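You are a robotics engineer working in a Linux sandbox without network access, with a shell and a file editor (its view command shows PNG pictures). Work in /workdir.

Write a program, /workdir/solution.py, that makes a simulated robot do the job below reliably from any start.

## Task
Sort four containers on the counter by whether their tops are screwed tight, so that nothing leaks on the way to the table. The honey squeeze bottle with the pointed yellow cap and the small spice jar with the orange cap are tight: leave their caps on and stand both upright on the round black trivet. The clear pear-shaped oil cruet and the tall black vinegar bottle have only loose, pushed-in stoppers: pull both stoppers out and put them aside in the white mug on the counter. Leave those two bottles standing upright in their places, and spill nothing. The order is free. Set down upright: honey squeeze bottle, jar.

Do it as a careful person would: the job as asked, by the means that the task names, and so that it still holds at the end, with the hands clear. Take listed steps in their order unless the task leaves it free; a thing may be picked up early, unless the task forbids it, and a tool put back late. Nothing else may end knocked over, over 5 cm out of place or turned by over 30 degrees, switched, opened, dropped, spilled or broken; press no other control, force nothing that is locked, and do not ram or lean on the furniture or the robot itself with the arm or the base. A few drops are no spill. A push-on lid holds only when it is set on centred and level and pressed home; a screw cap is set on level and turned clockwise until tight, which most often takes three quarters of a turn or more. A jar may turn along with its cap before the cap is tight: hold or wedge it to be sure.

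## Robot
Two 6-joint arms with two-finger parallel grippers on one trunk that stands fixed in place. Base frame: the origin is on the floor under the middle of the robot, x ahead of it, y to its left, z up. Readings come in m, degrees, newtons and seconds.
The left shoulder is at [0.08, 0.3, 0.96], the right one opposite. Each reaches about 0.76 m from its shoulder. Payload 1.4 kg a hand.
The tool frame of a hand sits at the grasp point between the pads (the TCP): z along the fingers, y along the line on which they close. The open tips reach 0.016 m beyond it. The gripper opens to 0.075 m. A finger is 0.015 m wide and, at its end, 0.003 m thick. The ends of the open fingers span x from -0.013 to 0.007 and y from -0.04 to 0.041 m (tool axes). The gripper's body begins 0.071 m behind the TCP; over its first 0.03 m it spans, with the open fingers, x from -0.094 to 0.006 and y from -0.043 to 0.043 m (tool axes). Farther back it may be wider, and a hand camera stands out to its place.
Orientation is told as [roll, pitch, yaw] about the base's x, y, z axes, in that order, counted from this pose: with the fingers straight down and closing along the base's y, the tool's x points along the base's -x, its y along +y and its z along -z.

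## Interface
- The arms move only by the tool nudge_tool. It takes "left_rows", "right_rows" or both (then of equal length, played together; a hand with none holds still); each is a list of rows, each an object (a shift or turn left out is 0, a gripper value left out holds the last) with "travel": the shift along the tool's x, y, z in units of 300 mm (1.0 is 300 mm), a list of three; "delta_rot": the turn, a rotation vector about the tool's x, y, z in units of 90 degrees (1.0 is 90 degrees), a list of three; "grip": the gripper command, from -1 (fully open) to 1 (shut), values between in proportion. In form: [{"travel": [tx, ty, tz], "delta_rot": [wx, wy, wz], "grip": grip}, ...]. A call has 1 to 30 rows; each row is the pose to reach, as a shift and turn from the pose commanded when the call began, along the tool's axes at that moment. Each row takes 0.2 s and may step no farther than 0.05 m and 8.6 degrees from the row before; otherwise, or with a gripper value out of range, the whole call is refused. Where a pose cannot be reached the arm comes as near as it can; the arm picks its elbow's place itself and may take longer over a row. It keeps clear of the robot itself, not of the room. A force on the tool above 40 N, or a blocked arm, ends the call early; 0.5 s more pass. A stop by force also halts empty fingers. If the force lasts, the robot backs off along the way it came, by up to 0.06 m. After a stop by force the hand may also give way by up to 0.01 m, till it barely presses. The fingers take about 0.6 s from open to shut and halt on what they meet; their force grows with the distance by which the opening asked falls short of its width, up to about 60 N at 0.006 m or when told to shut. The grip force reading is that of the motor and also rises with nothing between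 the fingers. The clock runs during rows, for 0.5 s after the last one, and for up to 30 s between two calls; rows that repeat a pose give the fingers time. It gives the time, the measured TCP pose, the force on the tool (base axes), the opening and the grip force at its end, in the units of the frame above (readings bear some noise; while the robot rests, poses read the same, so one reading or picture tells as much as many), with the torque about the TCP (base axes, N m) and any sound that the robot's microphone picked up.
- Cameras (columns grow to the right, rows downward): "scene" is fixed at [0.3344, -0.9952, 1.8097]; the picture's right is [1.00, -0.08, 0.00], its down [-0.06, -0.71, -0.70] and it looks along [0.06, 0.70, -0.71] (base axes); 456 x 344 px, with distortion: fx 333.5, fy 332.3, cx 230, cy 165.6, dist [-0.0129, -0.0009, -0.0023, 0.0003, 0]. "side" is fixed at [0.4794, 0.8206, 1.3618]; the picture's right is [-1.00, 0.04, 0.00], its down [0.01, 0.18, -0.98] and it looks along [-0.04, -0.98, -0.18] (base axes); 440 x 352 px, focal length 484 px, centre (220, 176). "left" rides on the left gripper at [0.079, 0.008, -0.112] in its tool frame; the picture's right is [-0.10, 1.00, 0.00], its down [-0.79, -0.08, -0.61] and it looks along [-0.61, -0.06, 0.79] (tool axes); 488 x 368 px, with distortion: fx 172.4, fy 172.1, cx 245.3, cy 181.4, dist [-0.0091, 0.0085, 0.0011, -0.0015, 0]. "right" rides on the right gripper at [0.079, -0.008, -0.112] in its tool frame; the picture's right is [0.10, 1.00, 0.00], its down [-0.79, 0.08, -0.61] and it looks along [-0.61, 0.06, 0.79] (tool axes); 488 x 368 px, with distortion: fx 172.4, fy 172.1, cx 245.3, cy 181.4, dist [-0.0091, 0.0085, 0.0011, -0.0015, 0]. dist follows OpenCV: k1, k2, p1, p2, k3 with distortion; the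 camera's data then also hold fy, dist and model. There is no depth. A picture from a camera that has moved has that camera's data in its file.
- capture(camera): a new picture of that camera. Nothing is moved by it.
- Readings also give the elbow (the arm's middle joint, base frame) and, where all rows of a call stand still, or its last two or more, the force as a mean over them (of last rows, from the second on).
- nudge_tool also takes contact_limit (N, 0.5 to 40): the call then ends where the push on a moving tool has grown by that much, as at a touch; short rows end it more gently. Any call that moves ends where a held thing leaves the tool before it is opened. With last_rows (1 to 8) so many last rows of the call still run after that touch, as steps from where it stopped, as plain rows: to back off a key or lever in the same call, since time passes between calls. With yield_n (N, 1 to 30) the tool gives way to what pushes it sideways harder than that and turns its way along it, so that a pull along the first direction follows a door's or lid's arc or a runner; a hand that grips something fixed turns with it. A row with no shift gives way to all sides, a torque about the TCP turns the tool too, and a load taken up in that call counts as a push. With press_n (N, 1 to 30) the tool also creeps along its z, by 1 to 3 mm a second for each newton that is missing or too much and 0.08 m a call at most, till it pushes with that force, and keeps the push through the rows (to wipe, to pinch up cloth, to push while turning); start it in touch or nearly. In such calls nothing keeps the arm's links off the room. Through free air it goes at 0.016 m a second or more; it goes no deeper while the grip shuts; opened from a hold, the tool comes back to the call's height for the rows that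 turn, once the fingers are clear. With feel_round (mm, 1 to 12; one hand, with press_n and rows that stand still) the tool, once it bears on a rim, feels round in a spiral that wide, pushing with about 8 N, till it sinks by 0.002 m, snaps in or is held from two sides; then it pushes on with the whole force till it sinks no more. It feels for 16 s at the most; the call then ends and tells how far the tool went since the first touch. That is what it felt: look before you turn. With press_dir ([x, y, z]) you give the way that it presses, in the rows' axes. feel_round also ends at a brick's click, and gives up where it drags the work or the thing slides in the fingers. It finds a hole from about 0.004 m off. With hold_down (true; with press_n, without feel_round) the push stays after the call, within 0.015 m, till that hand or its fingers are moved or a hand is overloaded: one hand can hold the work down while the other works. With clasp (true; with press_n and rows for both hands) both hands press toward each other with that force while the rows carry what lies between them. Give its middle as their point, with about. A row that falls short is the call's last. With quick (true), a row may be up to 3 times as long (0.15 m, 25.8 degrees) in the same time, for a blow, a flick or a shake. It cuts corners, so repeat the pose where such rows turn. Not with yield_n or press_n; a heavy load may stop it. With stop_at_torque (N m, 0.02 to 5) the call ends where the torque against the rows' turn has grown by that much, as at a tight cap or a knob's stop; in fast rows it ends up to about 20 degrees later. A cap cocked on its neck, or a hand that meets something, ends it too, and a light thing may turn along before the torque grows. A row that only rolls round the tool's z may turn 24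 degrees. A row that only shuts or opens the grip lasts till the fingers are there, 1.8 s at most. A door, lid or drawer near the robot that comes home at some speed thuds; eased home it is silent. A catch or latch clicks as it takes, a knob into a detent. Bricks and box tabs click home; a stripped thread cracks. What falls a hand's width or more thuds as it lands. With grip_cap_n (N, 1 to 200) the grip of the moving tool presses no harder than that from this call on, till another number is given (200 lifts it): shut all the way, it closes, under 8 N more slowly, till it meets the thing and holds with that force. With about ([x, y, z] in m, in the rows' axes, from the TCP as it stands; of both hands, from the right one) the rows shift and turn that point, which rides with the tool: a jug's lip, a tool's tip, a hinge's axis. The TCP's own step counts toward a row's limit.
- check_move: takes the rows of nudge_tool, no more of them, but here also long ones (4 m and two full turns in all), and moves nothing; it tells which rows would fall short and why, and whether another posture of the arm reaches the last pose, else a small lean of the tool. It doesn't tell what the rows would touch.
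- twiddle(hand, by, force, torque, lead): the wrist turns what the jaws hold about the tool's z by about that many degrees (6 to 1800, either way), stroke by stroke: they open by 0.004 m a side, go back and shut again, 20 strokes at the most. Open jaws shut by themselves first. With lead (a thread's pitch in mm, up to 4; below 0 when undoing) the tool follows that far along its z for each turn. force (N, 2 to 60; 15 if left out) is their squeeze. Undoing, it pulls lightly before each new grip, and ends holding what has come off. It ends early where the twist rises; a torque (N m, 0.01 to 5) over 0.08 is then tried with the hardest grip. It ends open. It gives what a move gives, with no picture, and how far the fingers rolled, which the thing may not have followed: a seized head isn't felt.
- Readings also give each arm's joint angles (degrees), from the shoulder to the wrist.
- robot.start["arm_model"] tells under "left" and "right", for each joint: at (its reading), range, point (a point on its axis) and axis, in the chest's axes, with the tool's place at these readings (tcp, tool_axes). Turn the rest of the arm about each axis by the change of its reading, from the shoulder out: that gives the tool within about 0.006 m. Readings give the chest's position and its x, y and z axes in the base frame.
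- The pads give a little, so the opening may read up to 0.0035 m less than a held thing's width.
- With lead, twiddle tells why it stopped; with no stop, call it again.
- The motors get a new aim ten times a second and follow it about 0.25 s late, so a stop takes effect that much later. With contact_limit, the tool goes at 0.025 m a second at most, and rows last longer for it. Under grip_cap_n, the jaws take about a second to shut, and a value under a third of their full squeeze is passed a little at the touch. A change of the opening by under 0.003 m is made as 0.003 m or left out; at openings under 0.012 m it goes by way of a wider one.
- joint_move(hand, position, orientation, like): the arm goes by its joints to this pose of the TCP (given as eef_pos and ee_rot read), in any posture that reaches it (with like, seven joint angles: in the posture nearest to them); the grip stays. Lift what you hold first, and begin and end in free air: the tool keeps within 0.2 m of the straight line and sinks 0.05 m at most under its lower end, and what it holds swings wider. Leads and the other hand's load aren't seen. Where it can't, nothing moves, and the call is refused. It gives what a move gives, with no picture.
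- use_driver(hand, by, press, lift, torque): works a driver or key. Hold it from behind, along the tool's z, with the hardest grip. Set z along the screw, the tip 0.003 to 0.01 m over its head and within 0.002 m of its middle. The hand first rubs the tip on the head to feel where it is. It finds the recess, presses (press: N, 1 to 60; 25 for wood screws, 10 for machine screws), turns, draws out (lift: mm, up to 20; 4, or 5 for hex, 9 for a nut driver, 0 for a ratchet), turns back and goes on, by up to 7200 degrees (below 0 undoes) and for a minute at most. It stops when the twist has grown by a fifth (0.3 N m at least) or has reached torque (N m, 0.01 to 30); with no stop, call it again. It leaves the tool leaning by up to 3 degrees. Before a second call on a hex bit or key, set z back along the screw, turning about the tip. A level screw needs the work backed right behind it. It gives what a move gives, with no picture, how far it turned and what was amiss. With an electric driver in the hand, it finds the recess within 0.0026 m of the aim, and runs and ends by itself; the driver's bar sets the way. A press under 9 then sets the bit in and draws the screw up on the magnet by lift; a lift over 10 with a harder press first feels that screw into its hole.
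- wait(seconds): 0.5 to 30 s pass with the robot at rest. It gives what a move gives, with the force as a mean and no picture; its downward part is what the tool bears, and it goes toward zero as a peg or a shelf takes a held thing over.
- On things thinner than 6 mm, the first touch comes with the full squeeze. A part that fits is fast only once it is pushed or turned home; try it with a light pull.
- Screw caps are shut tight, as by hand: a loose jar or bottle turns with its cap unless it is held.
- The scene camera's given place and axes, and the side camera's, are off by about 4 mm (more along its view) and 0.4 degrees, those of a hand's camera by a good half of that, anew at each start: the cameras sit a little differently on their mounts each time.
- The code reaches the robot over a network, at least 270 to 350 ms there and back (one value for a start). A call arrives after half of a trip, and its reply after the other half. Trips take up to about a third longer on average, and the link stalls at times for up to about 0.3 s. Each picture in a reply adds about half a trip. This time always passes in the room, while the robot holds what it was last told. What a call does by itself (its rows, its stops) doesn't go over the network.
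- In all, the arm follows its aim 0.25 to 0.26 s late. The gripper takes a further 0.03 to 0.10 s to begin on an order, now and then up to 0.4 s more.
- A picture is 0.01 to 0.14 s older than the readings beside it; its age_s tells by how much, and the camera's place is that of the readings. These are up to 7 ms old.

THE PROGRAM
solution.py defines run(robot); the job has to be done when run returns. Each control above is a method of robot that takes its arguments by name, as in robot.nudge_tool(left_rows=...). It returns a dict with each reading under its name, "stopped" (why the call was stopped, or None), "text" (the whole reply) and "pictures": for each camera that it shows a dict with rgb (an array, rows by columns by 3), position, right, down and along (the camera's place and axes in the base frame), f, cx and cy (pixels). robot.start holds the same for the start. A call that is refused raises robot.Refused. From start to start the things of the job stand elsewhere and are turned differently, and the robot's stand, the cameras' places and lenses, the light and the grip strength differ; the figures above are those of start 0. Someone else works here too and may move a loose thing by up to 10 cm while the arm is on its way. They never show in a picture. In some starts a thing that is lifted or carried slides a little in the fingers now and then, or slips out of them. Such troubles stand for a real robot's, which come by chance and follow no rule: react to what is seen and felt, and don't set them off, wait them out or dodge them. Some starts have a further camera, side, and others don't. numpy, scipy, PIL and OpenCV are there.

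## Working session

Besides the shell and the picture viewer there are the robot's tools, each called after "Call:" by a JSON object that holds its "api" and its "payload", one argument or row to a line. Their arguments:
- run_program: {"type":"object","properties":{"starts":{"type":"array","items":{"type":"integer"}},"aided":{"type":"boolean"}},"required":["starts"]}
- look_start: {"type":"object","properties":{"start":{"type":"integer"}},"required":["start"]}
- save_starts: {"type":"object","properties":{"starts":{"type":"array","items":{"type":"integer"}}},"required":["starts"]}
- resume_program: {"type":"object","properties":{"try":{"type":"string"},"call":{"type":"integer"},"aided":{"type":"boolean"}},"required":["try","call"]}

Start 0 reads:
time: 0.0
left_eef_pos: [0.306, 0.2984, 1.0333]
left_ee_rot: [-0.5, -0.2, -0.4]
left_contact_force: [-0.2, 0.3, -0.3]
left_moment: [0.01, -0.03, 0.02]
left_opening: 0.075
left_grip_force: 0.0
left_joint angles: [0.1, 4.8, 0.0, 87.4, 87.6, 89.5, -0.3]
left_elbow: [0.102, 0.2998, 1.2229]
right_eef_pos: [0.2376, -0.4625, 1.0339]
right_ee_rot: [-0.1, -0.2, 0.7]
right_contact_force: [0.0, 0.1, -0.4]
right_moment: [0.0, 0.0, -0.02]
right_opening: 0.075
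right_grip_force: 0.1
right_joint angles: [-36.2, 1.4, 0.0, 90.8, 87.6, 89.9, -36.9]
right_elbow: [0.082, -0.3161, 1.224]
chest position: [0.0, -0.0001, 0.9601]
chest axes: [[1.0, 0.0, 0.0], [0.0, 1.0, 0.0], [0.0, 0.0, 1.0]]
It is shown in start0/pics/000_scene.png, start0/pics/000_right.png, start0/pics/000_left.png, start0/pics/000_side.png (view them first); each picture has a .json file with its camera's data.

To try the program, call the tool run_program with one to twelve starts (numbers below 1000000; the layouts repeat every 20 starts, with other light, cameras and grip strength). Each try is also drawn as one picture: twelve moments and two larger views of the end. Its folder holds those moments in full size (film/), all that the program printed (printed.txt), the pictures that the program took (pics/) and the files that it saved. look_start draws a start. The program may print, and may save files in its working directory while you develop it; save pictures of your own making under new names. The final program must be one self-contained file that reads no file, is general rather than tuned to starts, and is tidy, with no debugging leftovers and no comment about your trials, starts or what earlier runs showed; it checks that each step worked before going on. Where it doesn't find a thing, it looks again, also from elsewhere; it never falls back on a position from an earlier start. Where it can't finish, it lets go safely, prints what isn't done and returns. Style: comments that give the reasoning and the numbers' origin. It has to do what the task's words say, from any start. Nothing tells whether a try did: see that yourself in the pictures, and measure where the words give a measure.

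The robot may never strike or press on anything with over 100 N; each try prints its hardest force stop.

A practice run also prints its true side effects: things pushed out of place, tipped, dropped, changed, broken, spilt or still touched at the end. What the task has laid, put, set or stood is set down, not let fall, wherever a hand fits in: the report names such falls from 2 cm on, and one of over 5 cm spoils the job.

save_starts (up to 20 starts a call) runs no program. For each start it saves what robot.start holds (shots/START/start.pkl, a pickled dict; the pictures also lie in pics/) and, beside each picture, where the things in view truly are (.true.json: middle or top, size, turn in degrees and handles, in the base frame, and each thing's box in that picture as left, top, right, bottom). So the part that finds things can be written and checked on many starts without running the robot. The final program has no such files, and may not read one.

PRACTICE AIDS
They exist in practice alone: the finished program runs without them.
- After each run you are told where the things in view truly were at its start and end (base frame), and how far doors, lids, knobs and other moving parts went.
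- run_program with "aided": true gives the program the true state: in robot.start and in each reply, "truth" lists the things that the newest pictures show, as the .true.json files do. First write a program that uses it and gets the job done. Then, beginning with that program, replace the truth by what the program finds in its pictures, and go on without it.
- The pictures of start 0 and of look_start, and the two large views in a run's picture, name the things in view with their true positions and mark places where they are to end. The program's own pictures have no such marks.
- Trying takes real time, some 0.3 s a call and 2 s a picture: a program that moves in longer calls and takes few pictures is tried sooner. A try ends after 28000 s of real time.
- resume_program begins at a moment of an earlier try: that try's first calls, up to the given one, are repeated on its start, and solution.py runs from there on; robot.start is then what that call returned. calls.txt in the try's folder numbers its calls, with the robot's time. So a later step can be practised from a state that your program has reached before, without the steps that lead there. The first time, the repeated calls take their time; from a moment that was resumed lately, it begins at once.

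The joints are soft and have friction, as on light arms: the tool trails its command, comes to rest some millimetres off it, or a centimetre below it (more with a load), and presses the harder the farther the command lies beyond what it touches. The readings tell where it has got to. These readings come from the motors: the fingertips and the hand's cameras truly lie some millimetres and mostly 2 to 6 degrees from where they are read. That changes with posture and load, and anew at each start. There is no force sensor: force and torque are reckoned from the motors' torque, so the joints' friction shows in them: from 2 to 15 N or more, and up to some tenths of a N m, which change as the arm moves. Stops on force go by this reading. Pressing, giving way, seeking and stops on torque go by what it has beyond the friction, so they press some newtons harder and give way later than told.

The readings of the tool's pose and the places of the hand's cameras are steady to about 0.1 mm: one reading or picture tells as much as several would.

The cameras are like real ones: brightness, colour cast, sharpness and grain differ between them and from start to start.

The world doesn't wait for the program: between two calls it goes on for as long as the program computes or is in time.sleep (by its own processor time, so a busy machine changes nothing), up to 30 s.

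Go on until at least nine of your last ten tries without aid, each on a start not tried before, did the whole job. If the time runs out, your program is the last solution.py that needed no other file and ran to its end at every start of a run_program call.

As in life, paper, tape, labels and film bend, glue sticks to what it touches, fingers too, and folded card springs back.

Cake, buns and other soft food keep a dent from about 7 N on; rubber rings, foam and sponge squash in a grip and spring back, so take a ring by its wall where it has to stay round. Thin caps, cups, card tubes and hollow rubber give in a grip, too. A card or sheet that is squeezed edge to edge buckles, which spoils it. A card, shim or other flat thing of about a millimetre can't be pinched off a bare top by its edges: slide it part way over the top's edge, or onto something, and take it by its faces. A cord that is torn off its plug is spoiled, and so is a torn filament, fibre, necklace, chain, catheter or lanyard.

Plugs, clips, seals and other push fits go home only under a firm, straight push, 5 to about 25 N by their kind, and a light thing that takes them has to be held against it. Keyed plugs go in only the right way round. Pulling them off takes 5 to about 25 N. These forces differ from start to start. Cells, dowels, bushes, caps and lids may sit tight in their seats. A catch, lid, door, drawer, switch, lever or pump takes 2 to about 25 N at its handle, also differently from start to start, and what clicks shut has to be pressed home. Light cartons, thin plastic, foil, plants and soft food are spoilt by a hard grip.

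```bash
cd /workdir; ls -laR . | head -60; nproc; free -g; python3 -c "import numpy, scipy, cv2, PIL, sys; print(sys.version, numpy.__version__, scipy.__version__, cv2.__version__, PIL.__version__)"; pip list 2>/dev/null
```

```text
.:
total 16
drwxr-xr-x  4 agent agent 4096 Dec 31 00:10 .
drwxr-xr-x 22 root  root  4096 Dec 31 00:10 ..
drwxr-xr-x  2 agent agent 4096 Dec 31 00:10 pics
drwxr-xr-x  3 agent agent 4096 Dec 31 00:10 start0

./pics:
total 8
drwxr-xr-x 2 agent agent 4096 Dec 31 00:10 .
drwxr-xr-x 4 agent agent 4096 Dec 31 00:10 ..

./start0:
total 12
drwxr-xr-x 3 agent agent 4096 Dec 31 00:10 .
drwxr-xr-x 4 agent agent 4096 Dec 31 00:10 ..
drwxr-xr-x 2 agent agent 4096 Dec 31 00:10 pics

./start0/pics:
total 980
drwxr-xr-x 2 agent agent   4096 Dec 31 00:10 .
drwxr-xr-x 3 agent agent   4096 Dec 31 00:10 ..
-rw-r--r-- 1 agent agent    277 Jan  1  1970 000_left.json
-rw-r--r-- 1 agent agent 249299 Jan  1  1970 000_left.png
-rw-r--r-- 1 agent agent    279 Jan  1  1970 000_right.json
-rw-r--r-- 1 agent agent 254934 Jan  1  1970 000_right.png
-rw-r--r-- 1 agent agent    278 Jan  1  1970 000_scene.json
-rw-r--r-- 1 agent agent 255149 Jan  1  1970 000_scene.png
-rw-r--r-- 1 agent agent    198 Jan  1  1970 000_side.json
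-rw-r--r-- 1 agent agent 212829 Jan  1  1970 000_side.png
2
               total        used        free      shared  buff/cache   available
Mem:               3           0           3           0           0           3
Swap:              0           0           0
3.13.15 (main, Aug  5 2026, 12:25:43) [GCC 15.3.0] 2.3.5 1.16.1 4.12.0 12.3.0
```

View /workdir/start0/pics/000_scene.png

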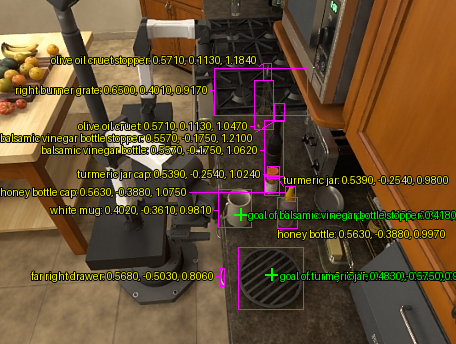

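View /workdir/start0/pics/000_right.png

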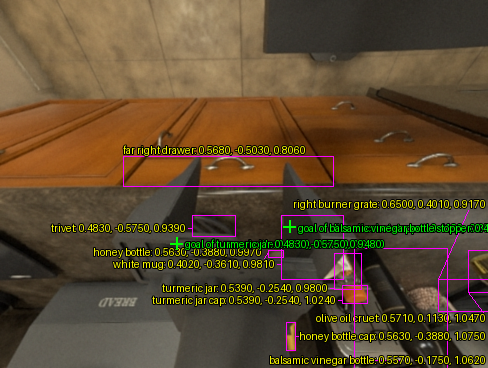

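View /workdir/start0/pics/000_left.png

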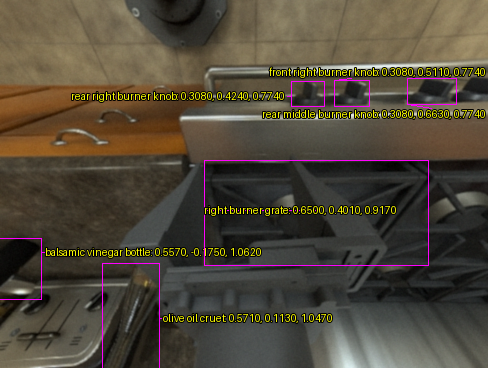

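View /workdir/start0/pics/000_side.png

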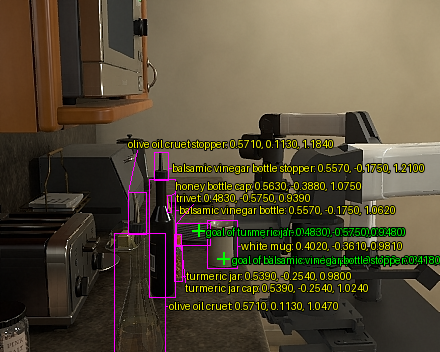

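Call:
{"api": "save_starts", "payload": {
  "starts": [0,1,2,3,4,5,6,7,8,9,10,11,12,13,14,15,16,17,18,19]
}}

```text
shots/0: start.pkl, pics/000_scene.true.json, pics/000_right.true.json, pics/000_left.true.json, pics/000_side.true.json
shots/1: start.pkl, pics/000_scene.true.json, pics/000_right.true.json, pics/000_left.true.json, pics/000_side.true.json
shots/2: start.pkl, pics/000_scene.true.json, pics/000_right.true.json, pics/000_left.true.json, pics/000_side.true.json
shots/3: start.pkl, pics/000_scene.true.json, pics/000_right.true.json, pics/000_left.true.json, pics/000_side.true.json
shots/4: start.pkl, pics/000_scene.true.json, pics/000_right.true.json, pics/000_left.true.json, pics/000_side.true.json
shots/5: start.pkl, pics/000_scene.true.json, pics/000_right.true.json, pics/000_left.true.json, pics/000_side.true.json
shots/6: start.pkl, pics/000_scene.true.json, pics/000_right.true.json, pics/000_left.true.json, pics/000_side.true.json
shots/7: start.pkl, pics/000_scene.true.json, pics/000_right.true.json, pics/000_left.true.json, pics/000_side.true.json
shots/8: start.pkl, pics/000_scene.true.json, pics/000_right.true.json, pics/000_left.true.json, pics/000_side.true.json
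shots/9: start.pkl, pics/000_scene.true.json, pics/000_right.true.json, pics/000_left.true.json, pics/000_side.true.json
shots/10: start.pkl, pics/000_scene.true.json, pics/000_right.true.json, pics/000_left.true.json, pics/000_side.true.json
shots/11: start.pkl, pics/000_scene.true.json, pics/000_right.true.json, pics/000_left.true.json, pics/000_side.true.json
shots/12: start.pkl, pics/000_scene.true.json, pics/000_right.true.json, pics/000_left.true.json, pics/000_side.true.json
shots/13: start.pkl, pics/000_scene.true.json, pics/000_right.true.json, pics/000_left.true.json, pics/000_side.true.json
shots/14: start.pkl, pics/000_scene.true.json, pics/000_right.true.json, pics/000_left.true.json, pics/000_side.true.json
shots/15: start.pkl, pics/000_scene.true.json, pics/000_right.true.json, pics/000_left.true.json, pics/000_side.true.json
shots/16: start.pkl, pics/000_scene.true.json, pics/000_right.true.json, pics/000_left.true.json, pics/000_side.true.json
shots/17: start.pkl, pics/000_scene.true.json, pics/000_right.true.json, pics/000_left.true.json, pics/000_side.true.json
shots/18: start.pkl, pics/000_scene.true.json, pics/000_right.true.json, pics/000_left.true.json, pics/000_side.true.json
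shots/19: start.pkl, pics/000_scene.true.json, pics/000_right.true.json, pics/000_left.true.json, pics/000_side.true.json
```

```bash
cd /workdir; for f in start0/pics/*.json; do echo $f; cat $f; echo; done
```

```text
start0/pics/000_left.json
{"position": [0.2265, 0.3078, 1.1437], "right": [0.1036, 0.9945, -0.0078], "down": [0.7836, -0.0768, 0.6165], "along": [0.6127, -0.07, -0.7873], "f": 172.4, "cx": 245.3, "cy": 181.4, "fy": 172.1, "dist": [-0.0091, 0.0085, 0.0011, -0.0015, 0], "model": "radial", "age_s": 0.034}
start0/pics/000_right.json
{"position": [0.1577, -0.4715, 1.1458], "right": [-0.1096, 0.9939, -0.0017], "down": [0.7835, 0.0874, 0.6152], "along": [0.6117, 0.0662, -0.7884], "f": 172.4, "cx": 245.3, "cy": 181.4, "fy": 172.1, "dist": [-0.0091, 0.0085, 0.0011, -0.0015, 0], "model": "radial", "age_s": 0.048}
start0/pics/000_scene.json
{"position": [0.3344, -0.9952, 1.8097], "right": [0.9969, -0.0789, 0.0], "down": [-0.056, -0.7074, -0.7045], "along": [0.0556, 0.7023, -0.7097], "f": 333.5, "cx": 230.0, "cy": 165.6, "fy": 332.3, "dist": [-0.0129, -0.0009, -0.0023, 0.0003, 0], "model": "radial", "age_s": 0.024}
start0/pics/000_side.json
{"position": [0.4794, 0.8206, 1.3618], "right": [-0.9991, 0.0433, 0.0], "down": [0.0076, 0.1751, -0.9845], "along": [-0.0426, -0.9836, -0.1752], "f": 483.6, "cx": 220.0, "cy": 176.0, "age_s": 0.037}
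```

```bash
cd /workdir; ls -R shots/0; cat shots/0/pics/000_scene.true.json; echo; python3 -c "
import pickle,numpy as np
d=pickle.load(open('shots/0/start.pkl','rb'))
def show(d,ind=0):
    for k,v in d.items():
        if isinstance(v,dict):
            print(' '*ind+str(k)); show(v,ind+2)
        elif isinstance(v,np.ndarray): print(' '*ind+str(k), 'arr',v.shape, v if v.size<20 else '')
        else: print(' '*ind+str(k), repr(v))
show(d)
"
```

```text
shots/0:
pics
start.pkl

shots/0/pics:
000_left.json
000_left.png
000_left.true.json
000_right.json
000_right.png
000_right.true.json
000_scene.json
000_scene.png
000_scene.true.json
000_side.json
000_side.png
000_side.true.json
{"time_s": 0.0, "things": [{"name": "honey bottle", "centre": [0.563, -0.388, 0.997], "size": [0.05, 0.05, 0.134], "yaw": 94.0, "tilt": 0, "foot_top_z": [0.93, 1.064], "box": [277, 197, 297, 228]}, {"name": "trivet", "top": [0.483, -0.575, 0.948], "size": [0.122, 0.122], "yaw": -148.0}, {"name": "turmeric jar", "centre": [0.539, -0.254, 0.98], "size": [0.043, 0.043, 0.1], "yaw": 28.0, "tilt": 0, "foot_top_z": [0.93, 1.03], "box": [264, 175, 279, 195]}, {"name": "olive oil cruet", "centre": [0.571, 0.113, 1.047], "size": [0.078, 0.075, 0.235], "yaw": -157.0, "tilt": 0, "foot_top_z": [0.93, 1.165], "box": [254, 80, 273, 129]}, {"name": "olive oil cruet stopper", "centre": [0.571, 0.113, 1.184], "size": [0.026, 0.026, 0.061], "yaw": -157.0, "tilt": 0, "foot_top_z": [1.154, 1.215], "box": [263, 63, 271, 80]}, {"name": "white mug", "centre": [0.402, -0.361, 0.981], "size": [0.113, 0.079, 0.102], "yaw": 15.0, "tilt": 0, "foot_top_z": [0.93, 1.032], "box": [218, 189, 251, 227]}, {"name": "balsamic vinegar bottle", "centre": [0.557, -0.175, 1.062], "size": [0.051, 0.051, 0.265], "yaw": -144.0, "tilt":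 0, "foot_top_z": [0.93, 1.195], "box": [264, 120, 283, 176]}, {"name": "balsamic vinegar bottle stopper", "centre": [0.557, -0.175, 1.21], "size": [0.028, 0.028, 0.055], "yaw": -144.0, "tilt": 0, "foot_top_z": [1.182, 1.237], "box": [274, 103, 284, 121]}, {"name": "trivet", "centre": [0.483, -0.575, 0.939], "size": [0.18, 0.18, 0.018], "yaw": -148.0, "tilt": 0, "foot_top_z": [0.93, 0.948], "box": [238, 247, 303, 309]}, {"name": "rear right burner knob", "centre": [0.308, 0.424, 0.774], "handles": [[0.293, 0.424, 0.774]], "moves": "turns", "axis": [-1.0, 0.0, 0.0], "pivot": [0.321, 0.424, 0.774], "now": 0.0, "shut_open": [0.0, 180.0]}, {"name": "front right burner knob", "centre": [0.308, 0.511, 0.774], "handles": [[0.293, 0.511, 0.774]], "moves": "turns", "axis": [-1.0, 0.0, 0.0], "pivot": [0.321, 0.511, 0.774], "now": 0.0, "shut_open": [0.0, 180.0]}, {"name": "honey bottle cap", "centre": [0.563, -0.388, 1.075], "size": [0.027, 0.027, 0.048], "yaw": 94.0, "tilt": 0, "foot_top_z": [1.051, 1.099], "box": [285, 186, 295, 201]}, {"name": "turmeric jar cap", "centre": [0.539, -0.254, 1.024], "size": [0.039, 0.039, 0.018], "yaw": 28.0, "tilt": 0, "foot_top_z": [1.015, 1.033], "box": [267, 166, 279, 178]}, {"name": "right burner grate", "centre": [0.65, 0.401, 0.917], "size": [0.334, 0.54, 0.05], "yaw": -90.0, "tilt": 0, "foot_top_z": [0.892, 0.942], "box": [214, 68, 307, 115]}, {"name": "far right drawer", "centre": [0.568, -0.503, 0.806], "handles": [[0.351, -0.504, 0.817]], "moves": "slides", "axis": [-1.0, 0.0, 0.0], "now": 0.0, "shut_open": [0.0, 0.38], "box": [220, 268, 224, 286]}, {"name": "rear middle burner knob", "centre": [0.308, 0.663, 0.774], "handles": [[0.293, 0.663, 0.774]], "moves": "turns", "axis": [-1.0, 0.0, 0.0], "pivot": [0.321, 0.663, 0.774], "now": 0.0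, "shut_open": [0.0, 180.0]}]}
stopped None
text 'time: 0.0\nleft_eef_pos: [0.306, 0.2984, 1.0333]\nleft_ee_rot: [-0.5, -0.2, -0.4]\nleft_contact_force: [-0.2, 0.3, -0.3]\nleft_moment: [0.01, -0.03, 0.02]\nleft_opening: 0.075\nleft_grip_force: 0.0\nleft_joint angles: [0.1, 4.8, 0.0, 87.4, 87.6, 89.5, -0.3]\nleft_elbow: [0.102, 0.2998, 1.2229]\nright_eef_pos: [0.2376, -0.4625, 1.0339]\nright_ee_rot: [-0.1, -0.2, 0.7]\nright_contact_force: [0.0, 0.1, -0.4]\nright_moment: [0.0, 0.0, -0.02]\nright_opening: 0.075\nright_grip_force: 0.1\nright_joint angles: [-36.2, 1.4, 0.0, 90.8, 87.6, 89.9, -36.9]\nright_elbow: [0.082, -0.3161, 1.224]\nchest position: [0.0, -0.0001, 0.9601]\nchest axes: [[1.0, 0.0, 0.0], [0.0, 1.0, 0.0], [0.0, 0.0, 1.0]]'
time 0.0
left_eef_pos [0.306, 0.2984, 1.0333]
left_ee_rot [-0.5, -0.2, -0.4]
left_contact_force [-0.2, 0.3, -0.3]
left_moment [0.01, -0.03, 0.02]
left_opening 0.075
left_grip_force 0.0
left_joint angles [0.1, 4.8, 0.0, 87.4, 87.6, 89.5, -0.3]
left_elbow [0.102, 0.2998, 1.2229]
right_eef_pos [0.2376, -0.4625, 1.0339]
right_ee_rot [-0.1, -0.2, 0.7]
right_contact_force [0.0, 0.1, -0.4]
right_moment [0.0, 0.0, -0.02]
right_opening 0.075
right_grip_force 0.1
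right_joint angles [-36.2, 1.4, 0.0, 90.8, 87.6, 89.9, -36.9]
right_elbow [0.082, -0.3161, 1.224]
chest position [0.0, -0.0001, 0.9601]
chest axes [[1.0, 0.0, 0.0], [0.0, 1.0, 0.0], [0.0, 0.0, 1.0]]
pictures
  scene
    position arr (3,) [ 0.3344 -0.9952  1.8097]
    right arr (3,) [ 0.9969 -0.0789  0.    ]
    down arr (3,) [-0.056  -0.7074 -0.7045]
    along arr (3,) [ 0.0556  0.7023 -0.7097]
    f 333.5
    cx 230.0
    cy 165.6
    fy 332.3
    dist arr (5,) [-0.0129 -0.0009 -0.0023  0.0003  0.    ]
    model 'radial'
    age_s 0.024
    rgb arr (344, 456, 3) 
  right
    position arr (3,) [ 0.1577 -0.4715  1.1458]
    right arr (3,) [-0.1096  0.9939 -0.0017]
    down arr (3,) [0.7835 0.0874 0.6152]
    along arr (3,) [ 0.6117  0.0662 -0.7884]
    f 172.4
    cx 245.3
    cy 181.4
    fy 172.1
    dist arr (5,) [-0.0091  0.0085  0.0011 -0.0015  0.    ]
    model 'radial'
    age_s 0.048
    rgb arr (368, 488, 3) 
  left
    position arr (3,) [0.2265 0.3078 1.1437]
    right arr (3,) [ 0.1036  0.9945 -0.0078]
    down arr (3,) [ 0.7836 -0.0768  0.6165]
    along arr (3,) [ 0.6127 -0.07   -0.7873]
    f 172.4
    cx 245.3
    cy 181.4
    fy 172.1
    dist arr (5,) [-0.0091  0.0085  0.0011 -0.0015  0.    ]
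    model 'radial'
    age_s 0.034
    rgb arr (368, 488, 3) 
  side
    position arr (3,) [0.4794 0.8206 1.3618]
    right arr (3,) [-0.9991  0.0433  0.    ]
    down arr (3,) [ 0.0076  0.1751 -0.9845]
    along arr (3,) [-0.0426 -0.9836 -0.1752]
    f 483.6
    cx 220.0
    cy 176.0
    age_s 0.037
    rgb arr (352, 440, 3) 
arm_model
  left
    at [0.11, 4.76, 0.0, 87.41, 87.61, 89.53, -0.26]
    range [[-148.0, 173.0], [-88.0, 118.0], [0.0, 0.0], [2.0, 175.0], [-88.0, 88.0], [2.0, 178.0], [-118.0, 118.0]]
    point [[0.06, 0.3, -0.0409], [0.08, 0.2999, 0.0], [0.08, 0.2999, 0.0], [0.1019, 0.2999, 0.2631], [0.349, 0.2994, 0.3138], [0.3888, 0.2994, 0.2399], [0.3494, 0.2991, 0.2045]]
    axis [[0.0, 0.0, -1.0], [0.002, 1.0, 0.0], [0.0, 0.0, 0.0], [0.002, 1.0, 0.0], [0.002, 1.0, 0.0], [1.0, -0.002, 0.0039], [-0.0039, 0.0082, 1.0]]
    slides [False, False, False, False, False, False, False]
    tcp [0.3059, 0.2984, 0.0733]
    tool_axes [[-1.0, 0.0065, -0.0039], [0.0066, 0.9999, -0.0082], [0.0039, -0.0082, -1.0]]
  right
    at [-36.2, 1.44, 0.0, 90.78, 87.61, 89.94, -36.86]
    range [[-148.0, 173.0], [-88.0, 118.0], [0.0, 0.0], [2.0, 175.0], [-88.0, 88.0], [2.0, 178.0], [-118.0, 118.0]]
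    point [[0.06, -0.3, -0.0409], [0.0762, -0.3118, 0.0], [0.0762, -0.3118, 0.0], [0.0815, -0.3157, 0.2639], [0.281, -0.4617, 0.3144], [0.313, -0.4852, 0.2405], [0.2812, -0.4619, 0.2051]]
    axis [[0.0, 0.0, 1.0], [0.5906, 0.807, 0.0], [0.0, 0.0, 0.0], [0.5906, 0.807, 0.0], [0.5906, 0.807, 0.0], [-0.8069, 0.5906, -0.003], [0.0031, -0.001, -1.0]]
    slides [False, False, False, False, False, False, False]
    tcp [0.2376, -0.4625, 0.0739]
    tool_axes [[-0.9999, -0.0116, -0.003], [-0.0116, 0.9999, -0.001], [0.0031, -0.001, -1.0]]
```

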